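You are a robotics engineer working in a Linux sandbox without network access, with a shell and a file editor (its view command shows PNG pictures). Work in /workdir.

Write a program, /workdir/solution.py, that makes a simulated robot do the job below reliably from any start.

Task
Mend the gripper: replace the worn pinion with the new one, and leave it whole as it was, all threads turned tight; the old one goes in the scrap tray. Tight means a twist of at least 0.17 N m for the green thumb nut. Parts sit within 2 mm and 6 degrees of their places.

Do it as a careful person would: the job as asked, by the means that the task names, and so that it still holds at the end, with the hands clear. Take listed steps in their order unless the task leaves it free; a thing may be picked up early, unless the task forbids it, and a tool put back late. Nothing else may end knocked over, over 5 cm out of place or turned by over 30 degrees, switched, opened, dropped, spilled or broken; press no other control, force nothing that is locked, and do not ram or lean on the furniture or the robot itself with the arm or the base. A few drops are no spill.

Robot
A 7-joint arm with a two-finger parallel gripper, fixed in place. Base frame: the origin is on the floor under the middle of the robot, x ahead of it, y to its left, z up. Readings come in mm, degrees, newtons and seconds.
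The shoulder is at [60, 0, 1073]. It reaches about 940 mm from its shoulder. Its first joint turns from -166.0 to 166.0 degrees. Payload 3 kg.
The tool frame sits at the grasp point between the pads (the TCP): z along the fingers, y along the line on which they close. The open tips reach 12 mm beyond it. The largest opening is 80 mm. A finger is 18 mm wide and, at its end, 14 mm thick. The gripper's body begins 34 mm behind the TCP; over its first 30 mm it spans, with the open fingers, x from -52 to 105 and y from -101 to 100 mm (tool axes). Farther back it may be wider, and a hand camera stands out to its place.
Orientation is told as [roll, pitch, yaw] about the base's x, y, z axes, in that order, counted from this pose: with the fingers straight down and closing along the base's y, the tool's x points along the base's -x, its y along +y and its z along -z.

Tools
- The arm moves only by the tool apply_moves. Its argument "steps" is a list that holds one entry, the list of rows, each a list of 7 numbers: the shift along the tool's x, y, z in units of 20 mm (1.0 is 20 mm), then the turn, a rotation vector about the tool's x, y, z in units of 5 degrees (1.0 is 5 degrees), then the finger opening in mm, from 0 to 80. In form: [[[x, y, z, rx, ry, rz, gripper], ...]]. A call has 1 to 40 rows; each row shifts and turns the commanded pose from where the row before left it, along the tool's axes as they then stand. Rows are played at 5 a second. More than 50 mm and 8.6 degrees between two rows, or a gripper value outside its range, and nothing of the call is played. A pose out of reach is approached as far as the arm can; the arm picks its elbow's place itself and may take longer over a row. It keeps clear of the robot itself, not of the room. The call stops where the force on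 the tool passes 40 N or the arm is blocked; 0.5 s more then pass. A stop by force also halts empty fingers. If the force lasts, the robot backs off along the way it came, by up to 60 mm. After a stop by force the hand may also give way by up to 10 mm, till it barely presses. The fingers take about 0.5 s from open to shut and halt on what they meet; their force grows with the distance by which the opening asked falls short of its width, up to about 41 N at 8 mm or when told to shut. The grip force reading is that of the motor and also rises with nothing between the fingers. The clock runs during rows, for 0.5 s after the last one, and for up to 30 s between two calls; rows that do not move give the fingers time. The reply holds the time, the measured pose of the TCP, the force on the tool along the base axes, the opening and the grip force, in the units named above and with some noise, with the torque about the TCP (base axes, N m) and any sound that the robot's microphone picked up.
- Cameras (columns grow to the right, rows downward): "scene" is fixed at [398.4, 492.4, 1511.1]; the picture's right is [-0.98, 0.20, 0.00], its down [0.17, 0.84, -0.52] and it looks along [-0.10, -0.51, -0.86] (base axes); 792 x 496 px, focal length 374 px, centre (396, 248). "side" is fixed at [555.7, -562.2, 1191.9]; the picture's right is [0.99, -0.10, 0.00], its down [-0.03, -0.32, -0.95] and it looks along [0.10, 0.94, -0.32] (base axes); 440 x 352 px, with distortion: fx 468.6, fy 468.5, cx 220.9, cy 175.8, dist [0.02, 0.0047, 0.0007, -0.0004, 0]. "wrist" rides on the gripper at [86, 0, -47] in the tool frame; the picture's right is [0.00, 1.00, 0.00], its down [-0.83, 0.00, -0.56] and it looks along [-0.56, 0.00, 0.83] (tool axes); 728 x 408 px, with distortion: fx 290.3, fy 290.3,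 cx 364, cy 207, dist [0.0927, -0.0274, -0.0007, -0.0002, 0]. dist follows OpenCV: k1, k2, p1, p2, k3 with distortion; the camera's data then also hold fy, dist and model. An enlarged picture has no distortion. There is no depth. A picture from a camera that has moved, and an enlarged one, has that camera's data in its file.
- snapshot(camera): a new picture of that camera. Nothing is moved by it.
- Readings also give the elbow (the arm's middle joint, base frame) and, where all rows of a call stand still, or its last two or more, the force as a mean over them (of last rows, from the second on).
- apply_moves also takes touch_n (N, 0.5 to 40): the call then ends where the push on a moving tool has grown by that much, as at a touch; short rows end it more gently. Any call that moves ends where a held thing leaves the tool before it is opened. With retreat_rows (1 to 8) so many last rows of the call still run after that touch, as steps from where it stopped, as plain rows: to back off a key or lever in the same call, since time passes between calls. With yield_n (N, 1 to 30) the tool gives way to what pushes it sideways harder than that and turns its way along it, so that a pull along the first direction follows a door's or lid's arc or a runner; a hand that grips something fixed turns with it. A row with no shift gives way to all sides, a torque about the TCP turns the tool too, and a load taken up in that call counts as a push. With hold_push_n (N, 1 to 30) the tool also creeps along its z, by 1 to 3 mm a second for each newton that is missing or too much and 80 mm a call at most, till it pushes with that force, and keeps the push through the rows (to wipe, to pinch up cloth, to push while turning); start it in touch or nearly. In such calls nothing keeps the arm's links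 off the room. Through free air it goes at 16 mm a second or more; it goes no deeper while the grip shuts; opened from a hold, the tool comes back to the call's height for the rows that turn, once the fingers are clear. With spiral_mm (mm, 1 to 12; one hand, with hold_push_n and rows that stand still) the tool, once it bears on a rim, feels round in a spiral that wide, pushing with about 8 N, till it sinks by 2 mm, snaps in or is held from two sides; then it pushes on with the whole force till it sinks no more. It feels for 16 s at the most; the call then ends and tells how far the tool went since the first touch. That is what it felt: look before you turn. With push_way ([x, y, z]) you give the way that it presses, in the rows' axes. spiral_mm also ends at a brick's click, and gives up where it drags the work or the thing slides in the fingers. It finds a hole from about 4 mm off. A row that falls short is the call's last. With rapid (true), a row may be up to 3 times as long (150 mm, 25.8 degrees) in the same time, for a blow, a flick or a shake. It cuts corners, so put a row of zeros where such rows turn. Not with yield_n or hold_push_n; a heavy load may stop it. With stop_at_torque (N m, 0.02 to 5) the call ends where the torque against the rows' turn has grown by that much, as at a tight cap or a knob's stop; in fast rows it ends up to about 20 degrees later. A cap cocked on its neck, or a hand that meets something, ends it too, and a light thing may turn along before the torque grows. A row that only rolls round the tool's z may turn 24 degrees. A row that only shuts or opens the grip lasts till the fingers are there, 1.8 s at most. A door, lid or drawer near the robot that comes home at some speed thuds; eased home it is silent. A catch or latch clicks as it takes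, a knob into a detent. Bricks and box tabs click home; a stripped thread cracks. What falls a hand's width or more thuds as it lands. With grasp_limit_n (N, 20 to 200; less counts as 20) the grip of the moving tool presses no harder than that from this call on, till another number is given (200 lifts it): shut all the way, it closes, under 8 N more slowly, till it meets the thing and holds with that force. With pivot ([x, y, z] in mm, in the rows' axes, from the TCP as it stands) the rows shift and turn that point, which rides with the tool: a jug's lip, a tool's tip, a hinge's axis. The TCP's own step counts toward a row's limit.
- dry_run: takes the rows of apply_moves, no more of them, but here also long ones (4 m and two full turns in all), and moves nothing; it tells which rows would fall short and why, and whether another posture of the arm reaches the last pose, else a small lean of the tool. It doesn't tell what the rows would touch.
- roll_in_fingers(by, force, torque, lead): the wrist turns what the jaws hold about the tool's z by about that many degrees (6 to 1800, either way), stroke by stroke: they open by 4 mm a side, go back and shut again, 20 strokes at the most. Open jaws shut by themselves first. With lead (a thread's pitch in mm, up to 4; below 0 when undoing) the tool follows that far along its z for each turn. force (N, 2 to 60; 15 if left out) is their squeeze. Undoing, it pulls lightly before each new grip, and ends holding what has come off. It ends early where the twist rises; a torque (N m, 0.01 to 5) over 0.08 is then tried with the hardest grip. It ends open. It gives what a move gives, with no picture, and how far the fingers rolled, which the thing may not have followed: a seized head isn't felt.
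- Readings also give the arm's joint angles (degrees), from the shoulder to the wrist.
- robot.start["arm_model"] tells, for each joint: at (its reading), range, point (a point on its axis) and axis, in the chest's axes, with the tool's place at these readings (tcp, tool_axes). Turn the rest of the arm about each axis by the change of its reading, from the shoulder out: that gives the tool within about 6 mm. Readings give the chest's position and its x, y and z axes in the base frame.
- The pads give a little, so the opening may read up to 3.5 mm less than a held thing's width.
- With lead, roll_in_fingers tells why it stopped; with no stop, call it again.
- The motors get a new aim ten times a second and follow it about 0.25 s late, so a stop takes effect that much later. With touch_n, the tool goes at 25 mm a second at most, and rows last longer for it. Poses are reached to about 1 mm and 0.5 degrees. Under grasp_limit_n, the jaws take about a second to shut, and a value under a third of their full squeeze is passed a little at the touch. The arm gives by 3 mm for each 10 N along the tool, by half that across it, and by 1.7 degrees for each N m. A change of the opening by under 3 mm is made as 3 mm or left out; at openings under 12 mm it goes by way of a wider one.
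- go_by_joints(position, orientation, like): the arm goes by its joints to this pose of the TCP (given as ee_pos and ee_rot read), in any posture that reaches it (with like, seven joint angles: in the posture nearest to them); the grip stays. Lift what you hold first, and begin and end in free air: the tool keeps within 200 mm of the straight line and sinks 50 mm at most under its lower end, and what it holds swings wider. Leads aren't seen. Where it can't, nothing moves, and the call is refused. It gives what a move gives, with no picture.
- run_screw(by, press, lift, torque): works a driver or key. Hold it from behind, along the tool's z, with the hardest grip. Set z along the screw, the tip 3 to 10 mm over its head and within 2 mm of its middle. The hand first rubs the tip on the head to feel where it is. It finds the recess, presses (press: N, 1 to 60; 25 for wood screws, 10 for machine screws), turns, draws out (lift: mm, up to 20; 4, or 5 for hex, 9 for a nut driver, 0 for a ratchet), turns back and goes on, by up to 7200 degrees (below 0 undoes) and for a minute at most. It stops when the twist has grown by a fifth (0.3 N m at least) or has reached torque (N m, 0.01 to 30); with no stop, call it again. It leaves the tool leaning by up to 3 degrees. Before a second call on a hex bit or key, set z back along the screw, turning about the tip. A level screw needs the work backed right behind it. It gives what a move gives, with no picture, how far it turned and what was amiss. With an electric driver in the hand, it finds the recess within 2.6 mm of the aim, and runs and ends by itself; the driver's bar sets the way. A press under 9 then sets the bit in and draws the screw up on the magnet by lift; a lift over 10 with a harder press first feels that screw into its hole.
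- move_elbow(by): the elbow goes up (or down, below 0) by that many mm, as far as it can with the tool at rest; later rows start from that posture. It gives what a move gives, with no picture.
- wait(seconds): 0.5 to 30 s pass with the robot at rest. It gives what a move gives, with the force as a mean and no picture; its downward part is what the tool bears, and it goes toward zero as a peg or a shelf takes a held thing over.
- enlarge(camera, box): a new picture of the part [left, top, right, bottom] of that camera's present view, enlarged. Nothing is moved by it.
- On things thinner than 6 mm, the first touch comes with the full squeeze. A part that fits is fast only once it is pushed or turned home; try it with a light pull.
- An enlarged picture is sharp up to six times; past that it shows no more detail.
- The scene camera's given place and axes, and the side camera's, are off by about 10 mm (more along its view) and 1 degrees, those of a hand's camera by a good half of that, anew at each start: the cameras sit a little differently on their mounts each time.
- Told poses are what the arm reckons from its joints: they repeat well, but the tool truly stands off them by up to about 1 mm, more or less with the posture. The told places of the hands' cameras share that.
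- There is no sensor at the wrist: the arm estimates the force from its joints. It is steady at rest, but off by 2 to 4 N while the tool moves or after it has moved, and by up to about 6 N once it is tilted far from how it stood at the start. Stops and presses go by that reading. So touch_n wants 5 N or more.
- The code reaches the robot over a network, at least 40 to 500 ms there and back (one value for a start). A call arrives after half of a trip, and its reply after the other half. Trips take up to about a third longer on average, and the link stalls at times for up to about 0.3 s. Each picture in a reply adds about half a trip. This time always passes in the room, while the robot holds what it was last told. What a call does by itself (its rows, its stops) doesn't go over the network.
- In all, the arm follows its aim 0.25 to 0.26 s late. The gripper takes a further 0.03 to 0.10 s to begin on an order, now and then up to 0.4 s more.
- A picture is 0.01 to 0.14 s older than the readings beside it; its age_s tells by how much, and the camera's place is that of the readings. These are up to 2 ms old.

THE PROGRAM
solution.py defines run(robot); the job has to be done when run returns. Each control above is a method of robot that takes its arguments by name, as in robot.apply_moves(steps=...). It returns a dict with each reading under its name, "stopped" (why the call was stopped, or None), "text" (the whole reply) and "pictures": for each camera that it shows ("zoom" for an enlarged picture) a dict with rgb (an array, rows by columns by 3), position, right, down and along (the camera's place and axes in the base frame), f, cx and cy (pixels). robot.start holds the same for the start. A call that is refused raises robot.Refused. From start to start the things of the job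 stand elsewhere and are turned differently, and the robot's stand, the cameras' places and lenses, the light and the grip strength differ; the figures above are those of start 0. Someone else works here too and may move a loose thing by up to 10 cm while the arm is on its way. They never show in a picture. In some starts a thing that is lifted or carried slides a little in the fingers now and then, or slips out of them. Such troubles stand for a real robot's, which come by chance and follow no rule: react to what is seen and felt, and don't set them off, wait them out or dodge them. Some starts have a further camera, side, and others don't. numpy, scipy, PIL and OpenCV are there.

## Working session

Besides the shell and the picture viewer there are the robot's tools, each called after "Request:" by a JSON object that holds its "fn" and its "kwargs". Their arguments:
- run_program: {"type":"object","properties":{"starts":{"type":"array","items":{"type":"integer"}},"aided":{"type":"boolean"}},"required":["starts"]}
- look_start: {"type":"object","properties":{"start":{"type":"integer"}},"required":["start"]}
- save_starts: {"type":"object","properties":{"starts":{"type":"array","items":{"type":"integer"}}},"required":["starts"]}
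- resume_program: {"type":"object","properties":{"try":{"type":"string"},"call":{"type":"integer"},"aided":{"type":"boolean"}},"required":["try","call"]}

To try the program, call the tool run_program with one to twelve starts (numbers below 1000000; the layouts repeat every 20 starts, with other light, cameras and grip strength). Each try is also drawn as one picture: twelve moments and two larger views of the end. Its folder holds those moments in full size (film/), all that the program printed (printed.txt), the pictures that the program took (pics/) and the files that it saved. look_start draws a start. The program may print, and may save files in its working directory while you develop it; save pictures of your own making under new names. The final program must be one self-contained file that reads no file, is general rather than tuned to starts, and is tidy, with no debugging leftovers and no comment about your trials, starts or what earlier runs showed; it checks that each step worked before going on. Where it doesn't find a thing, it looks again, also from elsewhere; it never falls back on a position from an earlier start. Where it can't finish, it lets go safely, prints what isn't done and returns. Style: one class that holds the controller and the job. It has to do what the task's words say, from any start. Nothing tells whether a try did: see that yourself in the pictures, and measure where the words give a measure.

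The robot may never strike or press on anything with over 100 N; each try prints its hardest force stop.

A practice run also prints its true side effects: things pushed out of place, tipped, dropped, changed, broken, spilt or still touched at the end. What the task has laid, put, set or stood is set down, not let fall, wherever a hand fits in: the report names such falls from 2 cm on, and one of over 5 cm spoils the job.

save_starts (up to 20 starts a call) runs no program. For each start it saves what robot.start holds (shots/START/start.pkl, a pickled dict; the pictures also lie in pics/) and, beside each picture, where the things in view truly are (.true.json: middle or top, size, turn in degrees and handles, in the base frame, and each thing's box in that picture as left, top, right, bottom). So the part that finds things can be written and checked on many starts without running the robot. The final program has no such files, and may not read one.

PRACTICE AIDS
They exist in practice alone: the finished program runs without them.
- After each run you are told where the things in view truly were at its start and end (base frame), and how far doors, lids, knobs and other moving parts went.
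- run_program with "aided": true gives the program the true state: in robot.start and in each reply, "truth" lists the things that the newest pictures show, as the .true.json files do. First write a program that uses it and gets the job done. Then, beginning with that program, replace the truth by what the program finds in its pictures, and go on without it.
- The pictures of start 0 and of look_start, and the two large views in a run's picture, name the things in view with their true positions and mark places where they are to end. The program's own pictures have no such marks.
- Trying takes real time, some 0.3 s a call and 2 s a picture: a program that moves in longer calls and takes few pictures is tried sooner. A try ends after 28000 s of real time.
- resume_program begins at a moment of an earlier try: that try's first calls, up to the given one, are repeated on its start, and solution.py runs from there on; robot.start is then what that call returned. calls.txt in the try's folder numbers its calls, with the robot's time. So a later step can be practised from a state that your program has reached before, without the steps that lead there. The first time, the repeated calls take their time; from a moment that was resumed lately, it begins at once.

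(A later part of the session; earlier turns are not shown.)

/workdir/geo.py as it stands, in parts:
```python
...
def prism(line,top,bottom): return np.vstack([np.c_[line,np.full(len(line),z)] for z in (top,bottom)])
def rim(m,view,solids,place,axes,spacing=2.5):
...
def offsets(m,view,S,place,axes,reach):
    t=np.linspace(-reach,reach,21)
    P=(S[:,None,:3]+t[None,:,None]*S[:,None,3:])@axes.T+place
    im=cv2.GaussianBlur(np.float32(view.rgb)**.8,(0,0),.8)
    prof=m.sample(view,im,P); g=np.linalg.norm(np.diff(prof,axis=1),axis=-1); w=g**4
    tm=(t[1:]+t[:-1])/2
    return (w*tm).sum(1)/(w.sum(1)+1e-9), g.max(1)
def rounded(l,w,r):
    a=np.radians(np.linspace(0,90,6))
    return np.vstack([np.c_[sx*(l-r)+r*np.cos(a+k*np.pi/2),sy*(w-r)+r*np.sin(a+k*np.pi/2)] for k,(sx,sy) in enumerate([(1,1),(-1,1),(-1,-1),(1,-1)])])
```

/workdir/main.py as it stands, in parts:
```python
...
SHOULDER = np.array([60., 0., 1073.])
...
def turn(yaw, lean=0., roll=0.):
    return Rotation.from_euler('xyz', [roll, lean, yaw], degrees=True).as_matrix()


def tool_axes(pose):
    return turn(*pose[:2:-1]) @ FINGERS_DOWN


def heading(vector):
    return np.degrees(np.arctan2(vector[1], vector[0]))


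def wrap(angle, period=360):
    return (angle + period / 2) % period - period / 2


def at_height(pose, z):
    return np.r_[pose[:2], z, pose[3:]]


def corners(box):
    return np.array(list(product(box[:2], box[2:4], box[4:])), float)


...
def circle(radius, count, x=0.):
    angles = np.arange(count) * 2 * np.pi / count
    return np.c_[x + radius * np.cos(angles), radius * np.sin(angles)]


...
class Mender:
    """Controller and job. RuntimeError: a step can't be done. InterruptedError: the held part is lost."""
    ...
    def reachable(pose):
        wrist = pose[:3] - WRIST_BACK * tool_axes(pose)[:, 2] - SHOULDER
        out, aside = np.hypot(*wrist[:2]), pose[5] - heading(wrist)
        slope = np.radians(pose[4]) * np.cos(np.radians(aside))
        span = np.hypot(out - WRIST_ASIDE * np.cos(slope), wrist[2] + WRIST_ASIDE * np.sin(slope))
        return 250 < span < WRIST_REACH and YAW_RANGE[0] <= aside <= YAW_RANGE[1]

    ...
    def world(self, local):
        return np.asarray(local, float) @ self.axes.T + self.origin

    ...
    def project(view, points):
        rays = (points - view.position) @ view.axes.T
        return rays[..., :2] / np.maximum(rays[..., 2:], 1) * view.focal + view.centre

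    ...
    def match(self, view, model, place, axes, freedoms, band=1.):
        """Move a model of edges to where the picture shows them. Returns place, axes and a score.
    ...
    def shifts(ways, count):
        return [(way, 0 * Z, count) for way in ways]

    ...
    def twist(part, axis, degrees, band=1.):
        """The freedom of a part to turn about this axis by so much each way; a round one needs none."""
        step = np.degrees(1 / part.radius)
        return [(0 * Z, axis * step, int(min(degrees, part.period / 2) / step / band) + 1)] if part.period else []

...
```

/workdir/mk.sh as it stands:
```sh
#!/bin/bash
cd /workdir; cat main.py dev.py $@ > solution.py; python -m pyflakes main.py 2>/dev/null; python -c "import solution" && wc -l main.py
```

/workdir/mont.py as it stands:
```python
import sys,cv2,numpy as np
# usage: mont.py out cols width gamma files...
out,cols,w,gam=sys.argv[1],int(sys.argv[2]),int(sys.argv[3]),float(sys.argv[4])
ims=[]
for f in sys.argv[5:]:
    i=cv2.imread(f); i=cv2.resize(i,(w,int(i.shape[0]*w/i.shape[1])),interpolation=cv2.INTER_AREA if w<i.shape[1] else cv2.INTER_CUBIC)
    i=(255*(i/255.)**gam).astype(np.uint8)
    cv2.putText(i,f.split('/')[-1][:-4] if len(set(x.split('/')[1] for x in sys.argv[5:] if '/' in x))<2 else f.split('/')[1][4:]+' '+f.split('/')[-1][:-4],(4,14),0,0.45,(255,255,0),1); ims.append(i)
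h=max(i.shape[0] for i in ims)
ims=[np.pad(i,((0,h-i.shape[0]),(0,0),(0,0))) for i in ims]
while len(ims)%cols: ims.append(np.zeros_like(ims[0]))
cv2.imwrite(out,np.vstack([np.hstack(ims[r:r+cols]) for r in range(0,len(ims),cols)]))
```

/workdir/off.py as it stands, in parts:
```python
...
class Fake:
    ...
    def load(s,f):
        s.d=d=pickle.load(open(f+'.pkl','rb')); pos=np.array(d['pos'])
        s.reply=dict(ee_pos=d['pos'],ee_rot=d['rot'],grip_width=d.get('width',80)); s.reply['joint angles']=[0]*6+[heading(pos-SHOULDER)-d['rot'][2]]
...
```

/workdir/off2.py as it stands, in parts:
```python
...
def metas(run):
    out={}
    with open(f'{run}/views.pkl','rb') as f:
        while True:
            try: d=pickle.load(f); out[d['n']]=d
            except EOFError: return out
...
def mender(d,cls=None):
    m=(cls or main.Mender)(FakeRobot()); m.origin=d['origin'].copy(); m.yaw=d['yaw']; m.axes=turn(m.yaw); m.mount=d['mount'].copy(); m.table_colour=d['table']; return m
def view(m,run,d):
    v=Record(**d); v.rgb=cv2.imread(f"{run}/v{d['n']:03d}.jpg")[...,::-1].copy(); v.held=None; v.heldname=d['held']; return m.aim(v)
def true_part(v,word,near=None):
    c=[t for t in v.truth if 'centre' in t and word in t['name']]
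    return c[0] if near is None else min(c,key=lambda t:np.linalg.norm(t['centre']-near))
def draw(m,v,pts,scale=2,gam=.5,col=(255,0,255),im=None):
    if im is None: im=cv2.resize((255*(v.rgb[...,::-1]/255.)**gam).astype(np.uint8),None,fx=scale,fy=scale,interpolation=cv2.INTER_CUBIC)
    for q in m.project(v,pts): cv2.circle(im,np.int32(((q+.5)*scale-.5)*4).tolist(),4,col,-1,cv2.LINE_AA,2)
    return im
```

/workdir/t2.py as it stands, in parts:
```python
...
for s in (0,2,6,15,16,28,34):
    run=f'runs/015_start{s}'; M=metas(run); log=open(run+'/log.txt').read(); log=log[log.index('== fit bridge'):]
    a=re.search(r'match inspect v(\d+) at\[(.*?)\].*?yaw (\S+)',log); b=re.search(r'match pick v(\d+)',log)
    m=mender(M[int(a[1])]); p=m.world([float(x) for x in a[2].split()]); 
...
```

View /workdir/v/a.png

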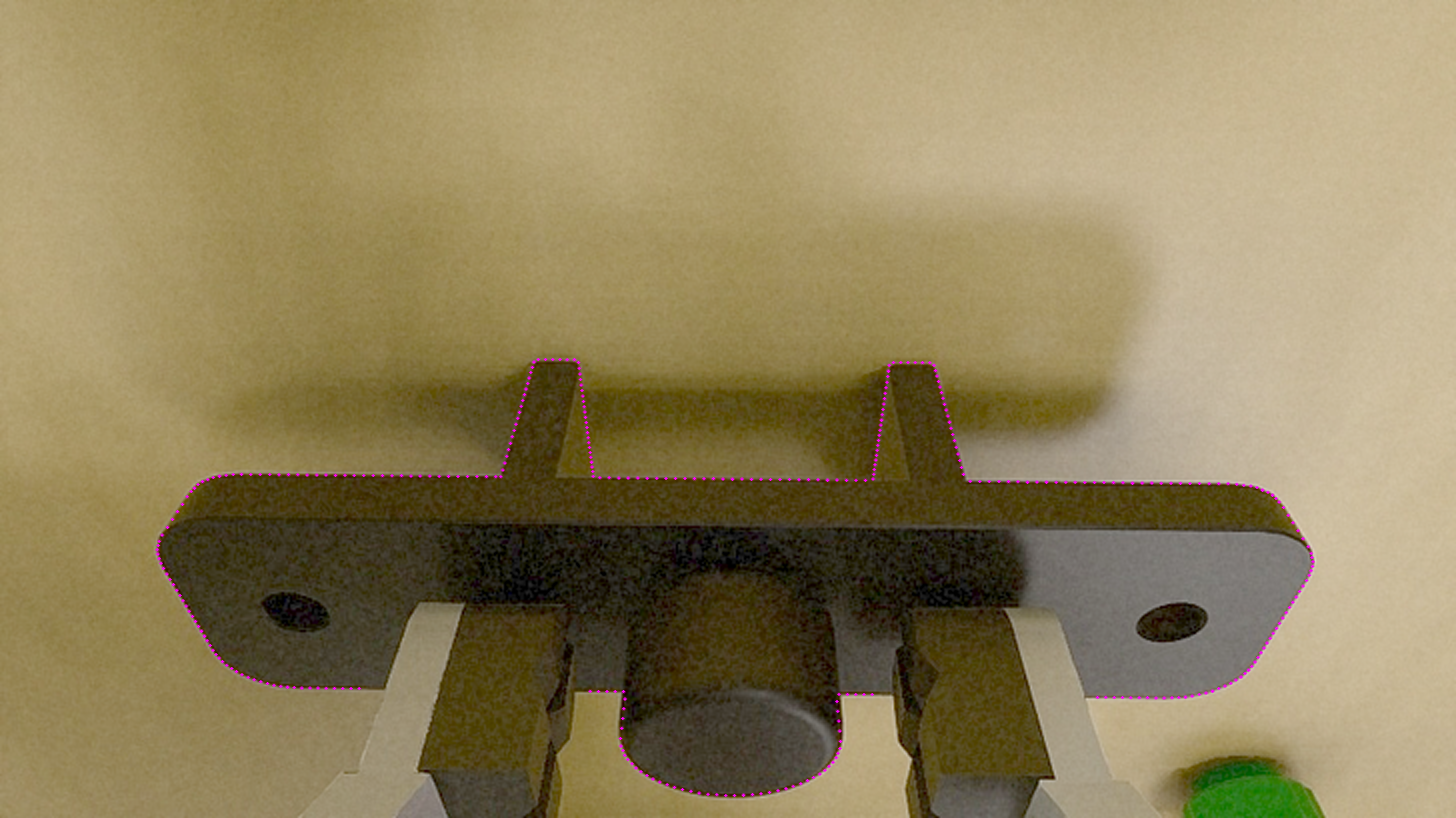

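```bash
cd /workdir; cat > t3.py <<'EOF'
from geo import *
import re
ims=[]
for s,n,at,solids in ((2,228,[-114.78,-84.47,13],[prism(circle(11.7,32),-.7,-9),prism(circle(9,32),-9,-13)]),
                      (2,190,[28.70,137.79,9],[prism(circle(10,32),-.6,-8.4)]),
                      (2,167,[92.03,-90.02,22],[prism(circle(8.7,32),-.4,-12),prism(circle(15.3,32),-12,-22)])):
    run=f'runs/015_start{s}'; M=metas(run); m=mender(M[n]); v=view(m,run,M[n]); place=m.world(at)
    im=draw(m,v,rim(m,v,solids,place,np.eye(3),1)[:,:3]+place); ims.append(im[150:818,400:1060])
cv2.imwrite('v/a.png',np.hstack(ims))
def bridge(g):
    L,W,R,zt,zb,x0,x1,rw,H,br=g
    return [prism(rounded(L,W,R),zt,zb),prism(circle(br,16),-.5,zt),corners((x0,x1,-rw,rw,-H,zb)),corners((-x1,-x0,-rw,rw,-H,zb))]
B=bridge([59.9,15.8,7.5,-13.9,-19.7,19.5,25,14,39.6,10.8])
import time
for run in sorted(glob.glob('runs/015_*')):
    M=metas(run)
    for n,d in M.items():
        if d['held']=='bridge' and 'check_hold' in d['tag']:
            m=mender(d); v=view(m,run,d); axes=v.tool@np.array([[0,1,0],[-1,0,0],[0,0,1.]])@np.diag([1,-1,-1]); 
            axes=turn(heading(v.tool[:,1])); place=v.tcp.copy(); p0=place.copy(); t0=time.time()
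            part=m.bridge
            for it in range(2):
                S=np.c_[rim(m,v,B,place,axes,3),]; S=np.c_[S,np.zeros(len(S))]
                fr=m.shifts([Z],5 if it==0 else 1)+m.shifts([v.tool[:,0],v.tool[:,1]],1)+m.twist(part,Z,8 if it==0 else 1)
                place,axes,sc=m.match(v,S,place,axes,fr,1 if it==0 else .5)
            T=true_part(v,'bridge'); c=place-19.7*Z
            print(run[-7:],n,len(S),'hand',np.round((place-v.tcp)@v.tool,2),'tw',round(wrap(heading(axes[:,0])-heading(v.tool[:,1])),2),'score %.2f'%sc,'err',np.round((c-T['centre'])@m.axes,1),round(wrap(heading(axes[:,0])-T['yaw']-90,180),1),T['tilt'],'%.1fs'%(time.time()-t0))
EOF
python t3.py
```

```text
_start0 120 103 hand [-1.66  0.22 -0.5 ] tw 0.14 score 0.74 err [ 0.2 -0.1  0.4] 0.3 0 0.7s
_start0 213 113 hand [-0.91  0.13  0.25] tw 0.17 score 0.66 err [-0.1 -0.2  0.5] 0.4 0 0.6s
_start0 218 113 hand [-0.94  0.38  0.16] tw -0.03 score 0.65 err [0.5 0.1 0.4] 0.1 0 0.6s
_start0 223 113 hand [-0.94  0.38  0.22] tw -0.06 score 0.64 err [-0.1 -0.2  0.2] -0.0 0 0.5s
_start0 228 113 hand [-0.78  0.16  0.28] tw 0.43 score 0.67 err [0.5 0.3 0.7] 0.6 0 0.5s
start15 120 115 hand [-0.75 -0.34  0.16] tw -0.12 score 0.69 err [-0.9 -0.8  0.6] -0.5 0 0.5s
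start15 211 115 hand [-0.97 -0.31  0.41] tw 0.09 score 0.65 err [-0.1 -0.8  0.8] -0.3 0 0.4s
start16 121 116 hand [ 0.   -0.06  0.22] tw -0.12 score 0.74 err [0.5 0.4 1.1] 0.2 0 0.4s
start16 226 114 hand [0.66 0.09 0.5 ] tw -0.2 score 0.76 err [-0.5  0.1  0.4] -0.3 0 0.4s
start19 119 115 hand [-0.5   0.19  0.5 ] tw -3.93 score 0.81 err [ 0.8 -0.1  0.7] -0.2 0 0.6s
_start2 121 118 hand [ 0.66  0.47 -0.37] tw 0.35 score 0.77 err [-0.7  0.5  0.5] -0.2 0 0.6s
_start2 213 116 hand [-0.    0.59 -0.31] tw -0.17 score 0.78 err [-1.1  0.2  0.1] -0.2 0 0.6s
start28 124 115 hand [0.34 0.5  0.22] tw 0.06 score 0.79 err [ 0.  -0.7  1. ] -0.5 0 0.6s
start28 215 116 hand [ 0.56  0.19 -0.34] tw 0.23 score 0.72 err [ 0.6 -0.   1.4] 0.5 0 0.6s
start34 119 115 hand [-1.    0.34 -0.31] tw -0.14 score 0.70 err [0.4 1.3 1.4] -0.3 0 0.6s
start34 210 117 hand [-1.81  0.12 -0.44] tw 0.17 score 0.65 err [0.9 1.3 0.8] 0.4 0 0.6s
start34 215 116 hand [-1.72  0.34 -0.44] tw -0.2 score 0.66 err [0.6 1.5 1.4] 0.4 0 0.6s
start34 220 115 hand [-1.78  0.41 -0.44] tw -0.23 score 0.67 err [0.1 1.3 1.1] 0.3 0 0.6s
start34 225 115 hand [-1.75  0.37 -0.44] tw -0.2 score 0.67 err [0.3 1.7 0.9] -0.1 0 0.6s
start45 119 115 hand [0.28 0.44 0.31] tw 0.17 score 0.77 err [-0.1  0.6  0.8] 0.5 0 0.6s
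start45 209 114 hand [0.56 0.44 0.62] tw 0.35 score 0.75 err [0.  0.7 0.6] 0.2 0 0.6s
_start6 119 114 hand [-0.16  0.15  0.81] tw -0.12 score 0.79 err [ 0.  -0.1  1. ] -0.3 0 0.6s
_start6 208 114 hand [0.53 0.12 1.25] tw -0.26 score 0.80 err [-0.1  0.7  0. ] -0.2 0 0.6s
_start8 120 105 hand [ 0.69 -0.03 -0.25] tw -0.06 score 0.83 err [-0.4  0.3  0.5] 0.3 0 0.6s
```

View /workdir/v/a.png

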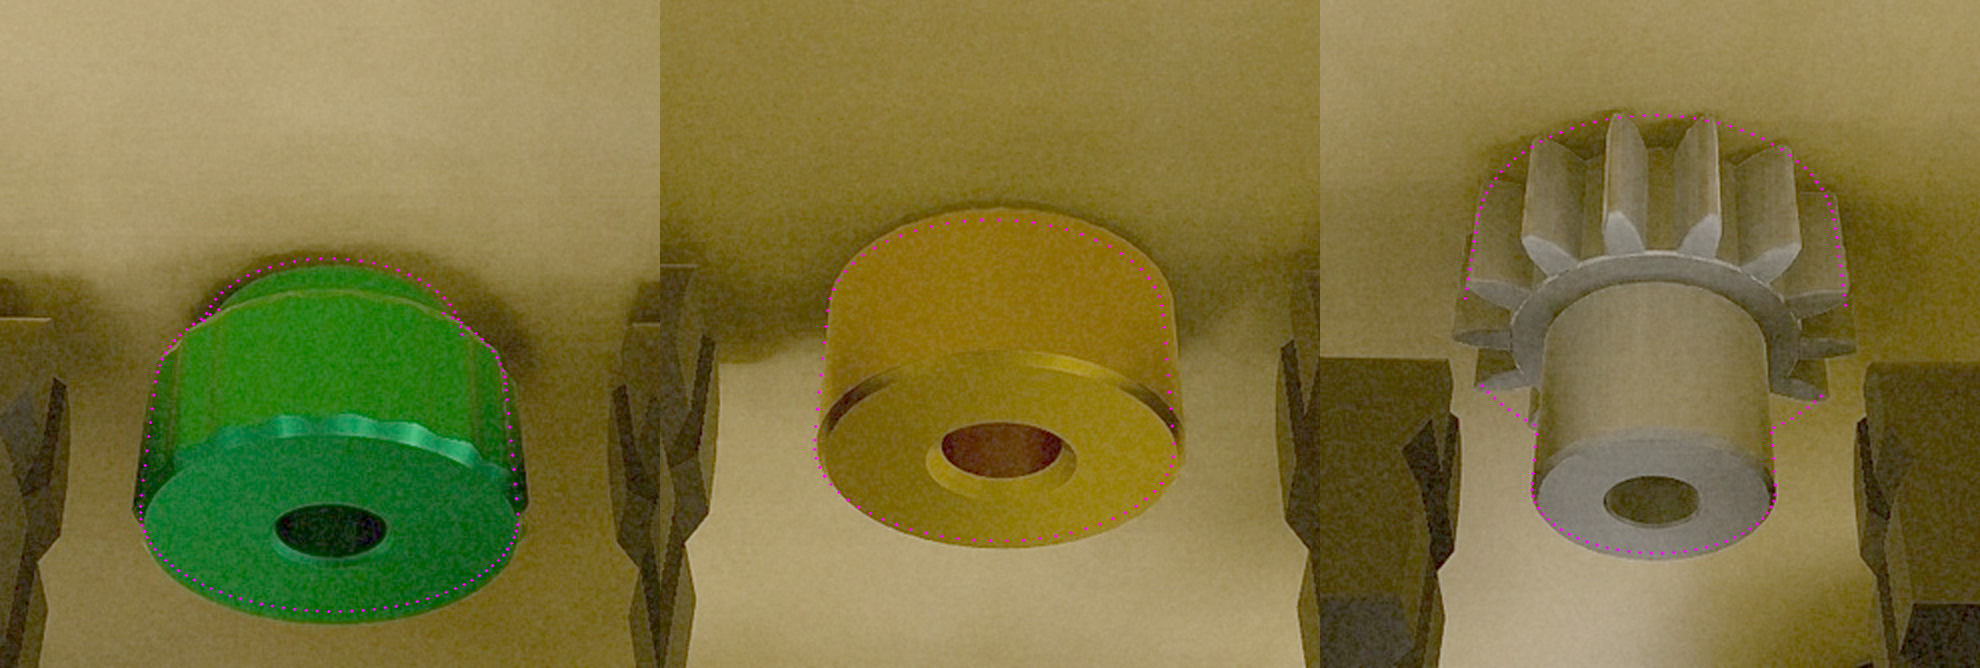

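```bash
cd /workdir; cat > t4.py <<'EOF'
from geo import *
import re
def lathe(*rz,n=32): return np.vstack([np.c_[circle(r,n),np.full(n,z)] for r,z in rz])
def nut(g): return [lathe((g[0],0),(g[1],-1),(g[1],g[2])),lathe((g[3],g[2]),(g[3],-13))]
def collar(g): return [lathe((g[0],0),(g[1],-.7),(g[1],g[2]))]
def pin(g):
    tooth=prism(np.array([[10,-1.3],[12.5,-g[3]],[g[2],-g[4]],[g[2],g[4]],[12.5,g[3]],[10,1.3]]),g[5],-22)
    return [lathe((g[0],-.3),(g[0],g[5])),lathe((g[1],g[5]),(g[1],-22))]+[tooth@turn(k*360/14).T for k in range(14)]
which=sys.argv[1]
fn,g,H,key={'nut':(nut,[11.2,12,-9,8.6],13,'== screw_on near nut'),'collar':(collar,[9.3,10,-8.5],9,'== fit collar'),'pin':(pin,[8.7,11.3,15.8,1.3,.5,-12],22,'== fit new pinion')}[which]
g=np.array(g,float); ng=len(g); obs=[]
for s in (0,2,6,15,16,28,34):
    run=f'runs/015_start{s}'; M=metas(run); log=open(run+'/log.txt').read()
    if key not in log: continue
    log=log[log.index(key):]; b=re.search(r'match pick v(\d+)',log); a=list(re.finditer(r'match inspect v(\d+) at\[(.*?)\].*?yaw (\S+)',log[:b.start()]))[-1]
    m=mender(M[int(a[1])]); p=m.world([float(x) for x in a[2].split()]); 
    obs.append((m,[view(m,run,M[int(k)]) for k in (a[1],b[1])],p,float(a[3])+m.yaw))
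poses=[np.r_[p[:2],y,0,0] for m,vs,p,y in obs]
def pts(m,v,g,pose,k): return np.r_[pose[:2]+(k==1)*pose[3:5],m.origin[2]+H],turn(pose[2])
for it,reach in enumerate([1.5,1.2,1,.7,.6]):
    data=[]
    for (m,vs,_,_),pose in zip(obs,poses):
        for k,v in enumerate(vs):
            place,axes=pts(m,v,g,pose,k); S=rim(m,v,fn(g),place,axes); o,st=offsets(m,v,S,place,axes,reach)
            keep=st>1; data.append(m.project(v,(S[keep,:3]+o[keep,None]*S[keep,3:])@axes.T+place))
    def err(x):
        g=x[:ng]; out=[]; j=0; so=fn(g)
        for i,(m,vs,_,y) in enumerate(obs):
            pose=x[ng+5*i:ng+5+5*i]
            for k,v in enumerate(vs):
                place,axes=pts(m,v,g,pose,k); q=data[j]; j+=1; dist=np.full(len(q),1e9)
                for s in so:
                    px=m.project(v,s@axes.T+place); h=px[cv2.convexHull(np.float32(px),returnPoints=False)[:,0]]; e=np.roll(h,-1,0)-h; n=np.c_[e[:,1],-e[:,0]]/np.linalg.norm(e,axis=1)[:,None]
                    dist=np.minimum(dist,(q@n.T-(h*n).sum(1)).max(1))
                out.append(dist*((place-v.position)@v.axes[2])/v.focal)
            out.append(pose[3:]*.5); out.append([(pose[2]-y)*.1])
        return np.concatenate(out)
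    r=least_squares(err,np.r_[g,np.ravel(poses)],loss='soft_l1',f_scale=.2,max_nfev=6); g=r.x[:ng]; poses=r.x[ng:].reshape(-1,5)
    print(np.round(g,2),np.median(abs(r.fun)).round(3))
print(np.round(poses[:,3:],2).tolist())
ims=[]
for i in (0,1,2):
  m,vs,_,_=obs[i]; place,axes=pts(m,vs[1],g,poses[i],1)
  ims.append(draw(m,vs[1],rim(m,vs[1],fn(g),place,axes,1)[:,:3]@axes.T+place)[200:780,450:1010])
cv2.imwrite(f'v/{which}.png',np.hstack(ims))
EOF
for w in nut collar; do python t4.py $w & done; wait; python t4.py pin; python -c "
import cv2,numpy as np
cv2.imwrite('v/a.png',cv2.resize(np.vstack([cv2.imread(f'v/{w}.png') for w in ('nut','collar','pin')]),None,fx=.75,fy=.75,interpolation=cv2.INTER_AREA))"
```

```text
[11.82 11.41 -8.83  8.25] 0.212
[11.74 10.78 -9.24  7.63] 0.194
[11.72 10.74 -9.32  7.34] 0.191
[11.73 10.6  -9.5   7.21] 0.186
[11.72 10.44 -9.65  7.16] 0.185
[[1.35, 0.34], [0.73, -0.09], [0.78, 0.27], [0.52, 0.5], [-0.11, 0.64]]
[ 9.95  9.54 -9.15] 0.131
[ 9.96  9.31 -9.43] 0.12
[ 9.95  9.25 -9.48] 0.117
[ 9.94  9.32 -9.43] 0.109
[ 9.94  9.39 -9.38] 0.105
[[-0.23, 0.74], [0.61, -1.54], [-0.03, -0.11], [1.1, -0.9], [0.23, 0.61], [0.37, -0.44], [1.06, 0.79]]
[  8.39  11.3   15.88   1.42   0.35 -12.62] 0.116
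[  8.43  11.3   15.88   1.4    0.37 -12.52] 0.106
[  8.47  11.39  15.87   1.41   0.41 -12.4 ] 0.082
[  8.5   11.44  15.87   1.45   0.42 -12.32] 0.06
[  8.52  11.45  15.88   1.47   0.43 -12.32] 0.057
[[0.91, 0.61], [-0.96, 1.74], [0.2, -0.03], [0.57, 0.86], [0.98, 0.3], [0.06, 0.67], [1.0, 0.87]]
```

View /workdir/v/a.png

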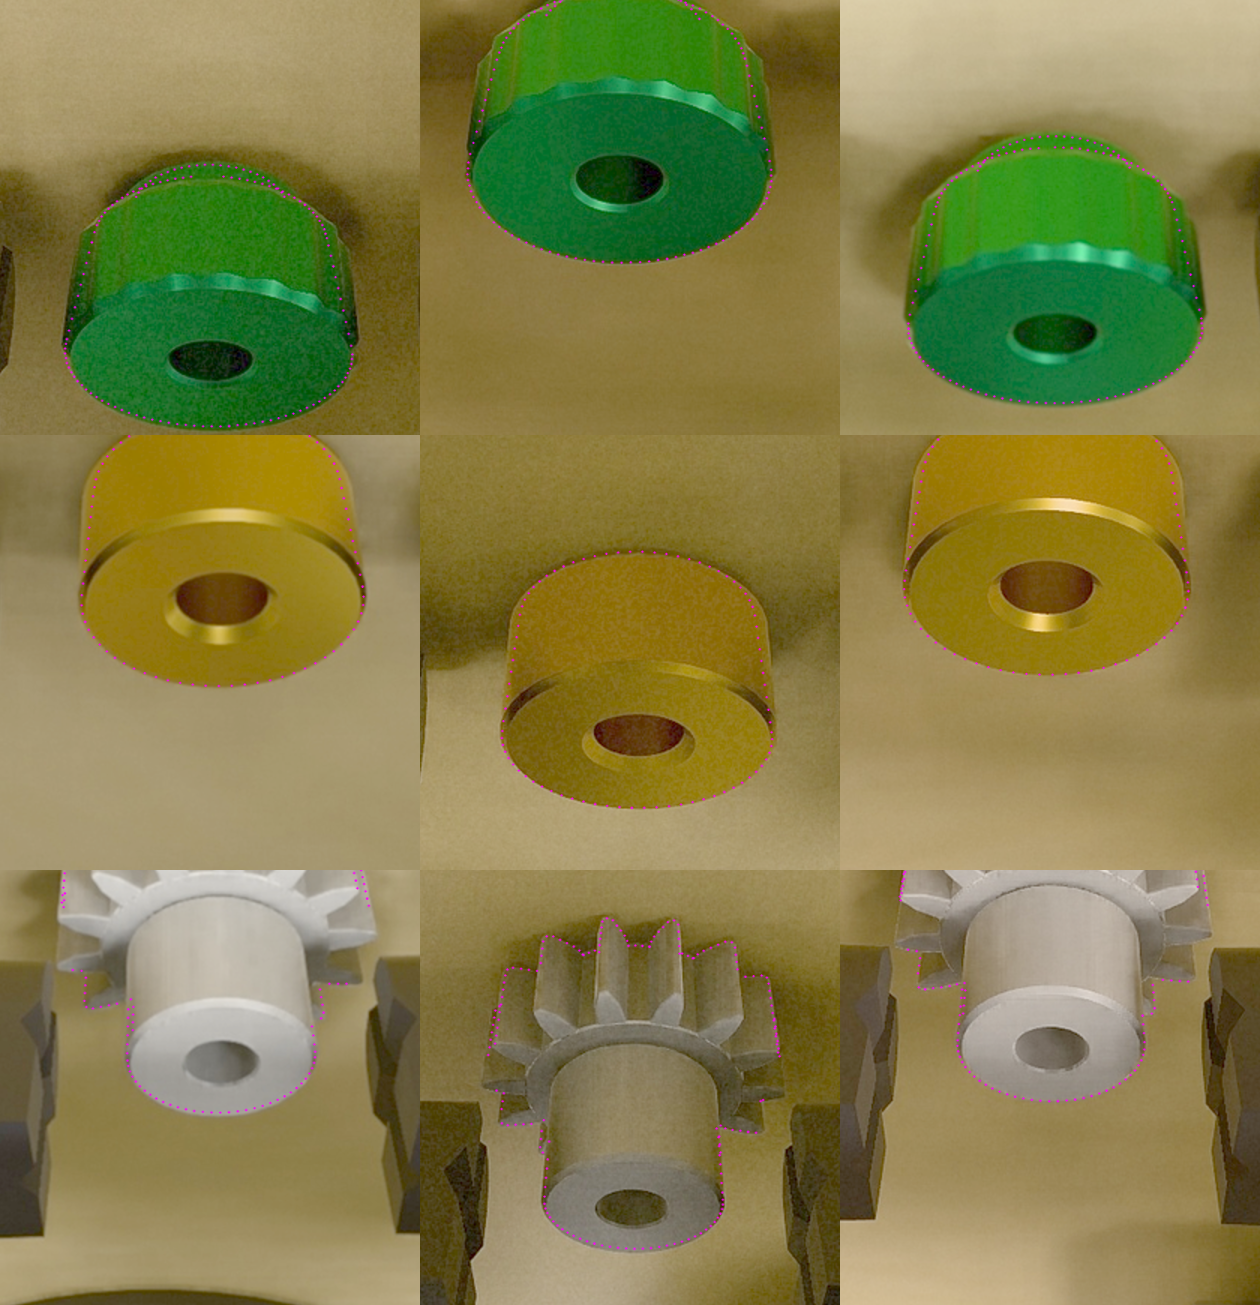

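```bash
cd /workdir; grep -rn "dry_run" old/*.py lib.py | head -5; grep -rhi -m3 "fall short\|falls short\|would" runs/00*/printed.txt runs/00*/log.txt 2>/dev/null | cut -c1-400 | sort | uniq -c | sort -rn | head -12; cat runs/015_start35/printed.txt; python mont.py v/a.png 2 728 0.6 runs/015_start2/v159.jpg runs/015_start2/v179.jpg runs/015_start2/v202.jpg runs/015_start2/v220.jpg runs/015_start2/v172.jpg runs/015_start2/v023.jpg
```

```text
FAIL InterruptedError('the bridge slipped out of the fingers') calls 124 t 266 cpu 10
```

View /workdir/v/a.png

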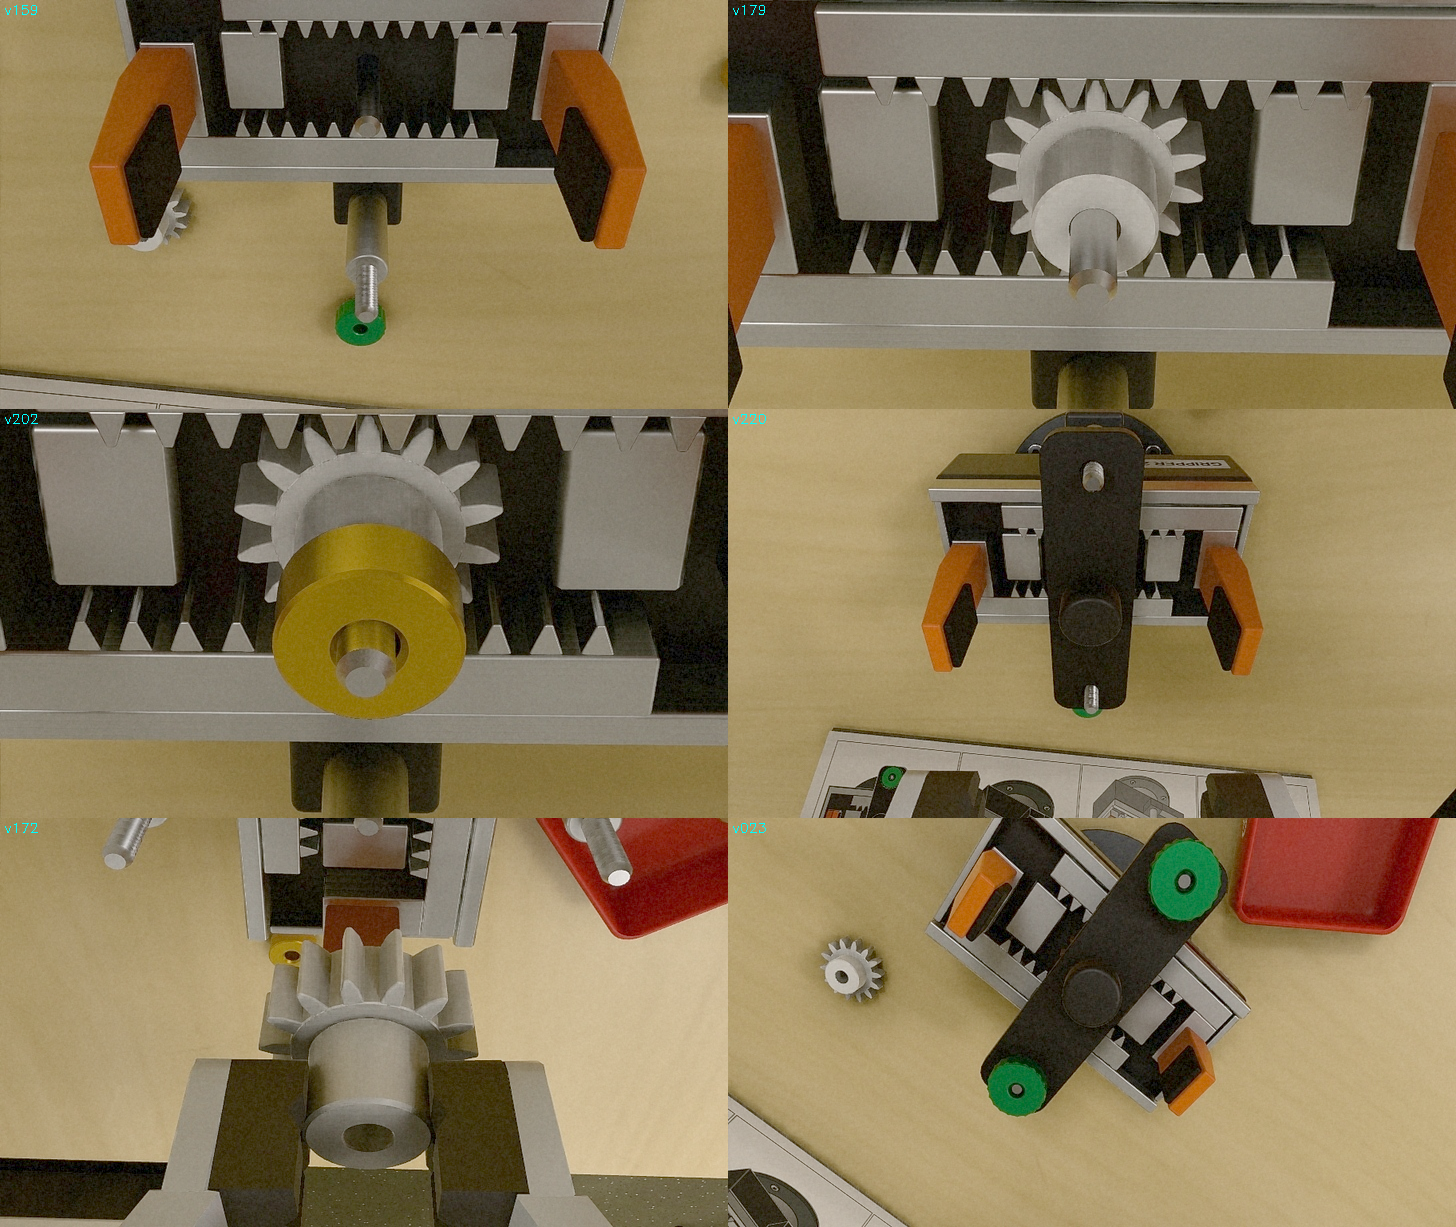

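```bash
cd /workdir; cat > x2.py <<'EOF'


def run(robot):
    m = Mender(robot); out = []
    for r in (400, 500, 600, 680, 760):
        for aside in (-95, -70, -45, 0, 45, 90, 135, 160, 185):
            for lean in (-21, 0, 20, 35, 48):
                pose = np.r_[SHOULDER[:2] + r * turn(15)[:2, 0], 737, 0, lean, 15 + aside]
                poses = [*np.linspace(m.pose, at_height(pose, 860), 9)[1:], at_height(pose, 800), pose]; rows = []
                for before, after in zip([m.pose, *poses], poses):
                    back = tool_axes(before).T
                    spin = Rotation.from_matrix(back @ tool_axes(after)).as_rotvec(degrees=True)
                    rows.append([*map(float, back @ (after - before)[:3] / 20), *map(float, spin / 5), 80.])
                rep = robot.dry_run(steps=[rows])
                out.append((r, aside, lean, m.reachable(pose), {k: v for k, v in rep.items() if k != 'pictures'}))
    pickle.dump(out, open('dry.pkl', 'wb'))
EOF
./mk.sh x2.py
```

```text
986 main.py
```

Request:
{"fn": "run_program", "kwargs": {"starts": [1], "aided": true}}

```text
start 1: the program ran to its end; ended at 42 s after 225 calls; force stops 0; side effects: none; picture: runs/016_start1/film.png
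truly, at the start (base frame, mm): gripper jaw middle [575.0, 221.0, 811.0], turned -45.0 degrees; gripper jaw middle [549.0, 225.0, 811.0], turned 135.0 degrees; pinion middle [436.0, 186.0, 731.0], turned 126.0 degrees; gripper bridge middle [562.0, 223.0, 810.0], turned -45.0 degrees; green thumb nut middle [528.0, 189.0, 822.0], turned -45.0 degrees; green thumb nut middle [596.0, 257.0, 822.0], turned -45.0 degrees; worn pinion middle [562.0, 223.0, 789.0], turned -45.0 degrees; scrap top [513.0, 98.0, 724.0], turned 95.0 degrees; scrap tray middle [513.0, 98.0, 734.0], turned 95.0 degrees; USB cable connector middle [629.0, -195.0, 723.0], turned -135.0 degrees
truly, at the end (base frame, mm): gripper jaw middle [575.0, 221.0, 811.0], turned -45.0 degrees; gripper jaw middle [549.0, 225.0, 811.0], turned 135.0 degrees; pinion middle [436.0, 186.0, 731.0], turned 126.0 degrees; gripper bridge middle [562.0, 223.0, 810.0], turned -45.0 degrees; green thumb nut middle [528.0, 189.0, 822.0], turned -45.0 degrees; green thumb nut middle [596.0, 257.0, 822.0], turned -45.0 degrees; worn pinion middle [562.0, 223.0, 789.0], turned -45.0 degrees; scrap top [513.0, 98.0, 724.0], turned 95.0 degrees; scrap tray middle [513.0, 98.0, 734.0], turned 95.0 degrees; USB cable connector middle [629.0, -195.0, 723.0], turned -135.0 degrees
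```

```bash
cd /workdir; python - <<'EOF'
import pickle,re,collections
o=pickle.load(open('runs/016_start1/dry.pkl','rb'))
print(o[0][4])
c=collections.Counter(re.sub(r'[-\d.]+','N',x[4]['text'])[:330] for x in o)
for k,v in c.most_common(8): print(v,k)
ok=c.most_common(1)[0][0]
for r in (400,500,600,680,760):
    print(r)
    for lean in (-21,0,20,35,48):
        print('  %4d'%lean,' '.join(('Y' if x[3] else 'n')+('+' if re.sub(r'[-\d.]+','N',x[4]['text'])[:330]==ok else '-') for x in o if x[0]==r and x[2]==lean))
EOF
```

```text
{'stopped': None, 'text': 'every row is in reach', 'every row is in reach': '', 'truth': [{'name': 'gripper jaw', 'centre': [575.0, 221.0, 811.0], 'size': [94.0, 38.0, 66.0], 'yaw': -45.0, 'tilt': 0, 'foot_top_z': [778.0, 844.0]}, {'name': 'gripper jaw', 'centre': [549.0, 225.0, 811.0], 'size': [94.0, 38.0, 66.0], 'yaw': 135.0, 'tilt': 0, 'foot_top_z': [778.0, 844.0]}, {'name': 'pinion', 'centre': [436.0, 186.0, 731.0], 'size': [31.0, 32.0, 22.0], 'yaw': 126.0, 'tilt': 0, 'foot_top_z': [720.0, 742.0]}, {'name': 'gripper bridge', 'centre': [562.0, 223.0, 810.0], 'size': [32.0, 120.0, 39.0], 'yaw': -45.0, 'tilt': 0, 'foot_top_z': [790.0, 830.0]}, {'name': 'green thumb nut', 'centre': [528.0, 189.0, 822.0], 'size': [24.0, 24.0, 13.0], 'yaw': -45.0, 'tilt': 0, 'foot_top_z': [816.0, 829.0]}, {'name': 'green thumb nut', 'centre': [596.0, 257.0, 822.0], 'size': [24.0, 24.0, 13.0], 'yaw': -45.0, 'tilt': 0, 'foot_top_z': [816.0, 829.0]}, {'name': 'worn pinion', 'centre': [562.0, 223.0, 789.0], 'size': [31.0, 32.0, 22.0], 'yaw': -45.0, 'tilt': 0, 'foot_top_z': [778.0, 800.0]}, {'name': 'scrap', 'top': [513.0, 98.0, 724.0], 'size': [104.0, 74.0], 'yaw': 95.0}, {'name': 'scrap tray', 'centre': [513.0, 98.0, 734.0], 'size': [110.0, 80.0, 28.0], 'yaw': 95.0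, 'tilt': 0, 'foot_top_z': [720.0, 748.0]}, {'name': 'USB cable connector', 'centre': [629.0, -195.0, 723.0], 'size': [25.0, 12.0, 6.0], 'yaw': -135.0, 'tilt': 0, 'foot_top_z': [720.0, 726.0]}]}
206 every row is in reach
11 would fall short: row N, N, N (row N: the arm is stretched; short by N mm and N degrees; no clear posture reaches the last pose from here; it does with the tool turned by [N, N, N] degrees about the base axes)
4 would fall short: row N, N, N, N (row N: the arm is stretched; short by N mm and N degrees; no clear posture reaches the last pose from here)
3 would fall short: row N, N, N (row N: the arm is stretched; short by N mm and N degrees; no clear posture reaches the last pose from here)
1 would fall short: row N, N (row N: joint N at its end (N is at the shoulder); short by N mm and N degrees; no clear posture reaches the last pose from here; it does with the tool turned by [N, N, N] degrees about the base axes)
400
   -21 n+ Y+ Y+ Y+ Y+ Y+ Y+ Y+ Y+
     0 Y+ Y+ Y+ Y+ Y+ Y+ Y+ Y+ Y+
    20 Y+ Y+ Y+ Y+ Y+ Y+ Y+ Y+ n+
    35 Y+ Y+ Y+ Y+ Y+ Y+ Y+ Y+ n+
    48 Y+ Y+ Y+ Y+ Y+ Y+ Y+ Y+ n-
500
   -21 n+ Y+ Y+ Y+ Y+ Y+ Y+ Y+ Y+
     0 Y+ Y+ Y+ Y+ Y+ Y+ Y+ Y+ Y+
    20 Y+ Y+ Y+ Y+ Y+ Y+ Y+ Y+ n+
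    35 Y+ Y+ Y+ Y+ Y+ Y+ Y+ Y+ n+
    48 Y+ Y+ Y+ Y+ Y+ Y+ Y+ Y+ n+
600
   -21 n+ Y+ Y+ Y+ Y+ Y+ Y+ Y+ Y+
     0 Y+ Y+ Y+ Y+ Y+ Y+ Y+ Y+ Y+
    20 Y+ Y+ Y+ Y+ Y+ Y+ Y+ Y+ n+
    35 Y+ Y+ Y+ Y+ Y+ Y+ Y+ Y+ n+
    48 Y+ Y+ Y+ Y+ Y+ Y+ Y+ Y+ n+
680
   -21 n+ Y+ Y+ Y+ Y+ Y+ Y+ Y+ Y+
     0 Y+ Y+ Y+ Y+ Y+ Y+ Y+ Y+ Y+
    20 Y+ Y+ Y+ Y+ Y+ Y+ Y+ Y+ n+
    35 Y+ Y+ Y+ n- Y+ Y+ Y+ Y+ n+
    48 Y+ Y+ n- n- n- Y+ Y+ Y+ n+
760
   -21 n+ Y+ Y+ Y+ Y+ Y+ n- n- n-
     0 Y+ Y+ Y+ Y+ Y+ Y+ Y+ Y+ Y+
    20 Y+ Y+ n- n- n- Y+ Y+ Y+ n+
    35 Y+ n- n- n- n- Y+ Y+ Y+ n+
    48 Y+ n- n- n- n- Y+ Y+ Y+ n+
```

```bash
cd /workdir; awk '/== remove bridge/,/== remove collar/' runs/015_start8/log.txt | tail -7 | cut -c1-200; grep TRUTH runs/015_start8/log.txt | cut -c1-330;  awk '/== fit bridge/,/Traceback/' runs/015_start8/log.txt | cut -c1-200; for s in 0 2 6 15 16 28 34 45 19; do echo $s $(grep -c "== candidates" runs/015_start$s/log.txt); done
```

```text
#119 259s travel<put_down [28.3 -228.0 69.0] [-0.1 0.1 139.4] F[0.9 0.2 -1.2] Mz0.06 w20.5 g40 
#120 look check_hold<put_down
   match check_hold v120 at[27.57 -226.68 68.80] d[-0.34 -0.03 1.22] yaw 4.5 score 0.35 col 0.53 err[-0.9 1.2 -0.4] tilt0 yawerr 0.5
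#121 261s feel<put_down [28.8 -227.8 47.8] [0.0 0.1 139.4] F[-0.9 0.4 0.0] Mz0.06 w20.5 g40 
#122 264s feel<put_down [29.5 -228.1 39.1] [0.0 0.1 139.4] F[0.7 0.5 0.1] Mz-0.01 w20.5 g40 stopped in row 9: TOUCH
#123 265s grip<release [28.6 -228.3 39.0] [0.0 0.1 139.4] F[1.4 0.2 -0.5] Mz-0.08 w30.8 g0 
== remove collar
   TRUTH jaw 8.7 -11.5 91.2 y-0 t0; jaw -6.8 11.1 91.2 y180 t0; pinion -126.3 181.6 11.2 y53 t0; bridge 0.2 -0.2 90.2 y-0 t0; nut -47.1 -0.9 102.2 y-0 t0; nut 48.3 -0.2 102.2 y-0 t0; pinion 0.2 -0.2 69.2 y-0 t0; tray -111.5 -3.0 17.2 y-117 t3
   TRUTH jaw 8.7 -11.5 91.2 y-0 t0; jaw -6.8 11.1 91.2 y180 t0; pinion -126.3 181.6 11.2 y53 t0; bridge 29.1 -228.6 20.2 y4 t0; nut -67.0 -132.4 6.2 y-22 t0; nut 93.5 -116.2 6.2 y55 t0; pinion -123.5 3.4 17.2 y-43 t3; tray -110.8 -3.7 17.2 y-117 t3
   TRUTH jaw 8.7 -11.5 91.2 y-0 t0; jaw -6.8 11.1 91.2 y180 t0; pinion 0.2 -0.2 69.2 y154 t0; bridge 29.1 -228.6 20.2 y4 t0; nut -67.0 -132.4 6.2 y-22 t0; nut 93.5 -116.2 6.2 y55 t0; pinion -123.5 3.4 17.2 y-43 t3; tray -110.8 -3.7 17.2 y-117 t3
   TRUTH jaw 8.7 -11.5 91.2 y-0 t0; jaw -6.8 11.1 91.2 y180 t0; pinion 0.2 -0.2 69.2 y154 t0; bridge 29.1 -228.6 20.2 y4 t0; nut -67.0 -132.4 6.2 y-22 t0; nut 93.5 -116.2 6.2 y55 t0; pinion -123.5 3.4 17.2 y-43 t3; tray -110.8 -3.7 17.2 y-117 t3
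   TRUTH jaw 8.7 -11.5 91.2 y-0 t0; jaw -6.8 11.1 91.2 y180 t0; pinion 0.2 -0.2 69.2 y154 t0; collar 0.2 -0.2 84.2 y-0 t0; bridge 29.1 -228.6 20.2 y4 t0; nut -67.0 -132.4 6.2 y-22 t0; nut 93.5 -116.2 6.2 y55 t0; pinion -123.5 3.4 17.2 y-43 t3; tray -110.8 -3.7 17.2 y-117 t3
== fit bridge
== pick bridge
== locate bridge
#201 405s travel<look_down [25.9 -188.8 182.9] [0.1 0.2 139.4] F[-1.1 0.3 -1.5] Mz0.07 w50.2 g0 
#202 look look_down<inspect
   match inspect v202 at[28.70 -227.74 40.00] d[-0.46 0.07 0.00] yaw 4.3 score 0.55 col 0.87 err[-0.4 0.9 -0.2] tilt0 yawerr 0.3
== grasp_pose bridge
   grasp_pose -> [778.08 117.35 759.8 0. 0. 139.33]
#203 408s travel<pick [28.7 -227.6 64.6] [-0.1 -0.2 139.3] F[-0.5 1.0 -1.0] Mz0.02 w35.0 g0 
#204 409s feel<pick [28.9 -227.7 47.6] [-0.1 -0.1 139.3] F[0.7 1.8 0.9] Mz0.01 w35.0 g0 
#205 411s feel<pick [28.8 -227.5 39.3] [-0.1 -0.1 139.3] F[-0.1 0.5 -1.6] Mz0.04 w35.0 g0 
#206 look pick<fit
   match pick v206 at[28.35 -227.78 40.00] d[-0.35 -0.04 0.00] yaw 4.3 score 0.04 col 0.00 err[24.0 45.4 -0.2] tilt0 yawerr 1.3
== locate bridge
#207 413s travel<look_down [29.1 -227.4 65.2] [-0.1 -0.1 139.3] F[1.5 -0.4 0.7] Mz-0.15 w35.0 g0 
#208 414s travel<look_down [26.1 -189.1 183.5] [-0.1 -0.1 139.4] F[0.0 0.5 -0.4] Mz0.08 w50.2 g0 
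#209 look look_down<inspect
   match inspect v209 at[24.19 -239.00 40.00] d[-4.51 -11.27 0.00] yaw 2.8 score 0.18 col 0.00 err[19.9 34.2 -0.2] tilt0 yawerr -0.1
#210 418s travel<take_overviews [0.6 -169.7 369.3] [-0.2 -0.1 44.9] F[0.0 0.8 0.0] Mz0.06 w80.2 g0 
#211 look take_overviews<locate
#212 421s travel<take_overviews [-130.0 -0.2 369.3] [-0.2 -0.1 45.0] F[-1.1 -0.8 0.5] Mz-0.04 w80.2 g0 
#213 look take_overviews<locate
#214 424s travel<take_overviews [0.9 169.9 368.9] [-0.2 -0.1 45.0] F[1.3 -1.0 0.0] Mz0.0 w80.2 g0 
#215 look take_overviews<locate
== candidates bridge
   candidates -> ['-8 -280 40', '-88 234 40', '-92 142 40', '-92 52 40', '-90 -90 40']
#216 429s travel<look_down [-24.6 -286.0 224.2] [0.1 0.1 64.2] F[0.9 -1.5 -0.4] Mz0.02 w50.2 g0 
#217 look look_down<inspect
Traceback (most recent call last):
0 1
2 1
6 1
15 1
16 2
28 1
34 1
45 1
19 2
```

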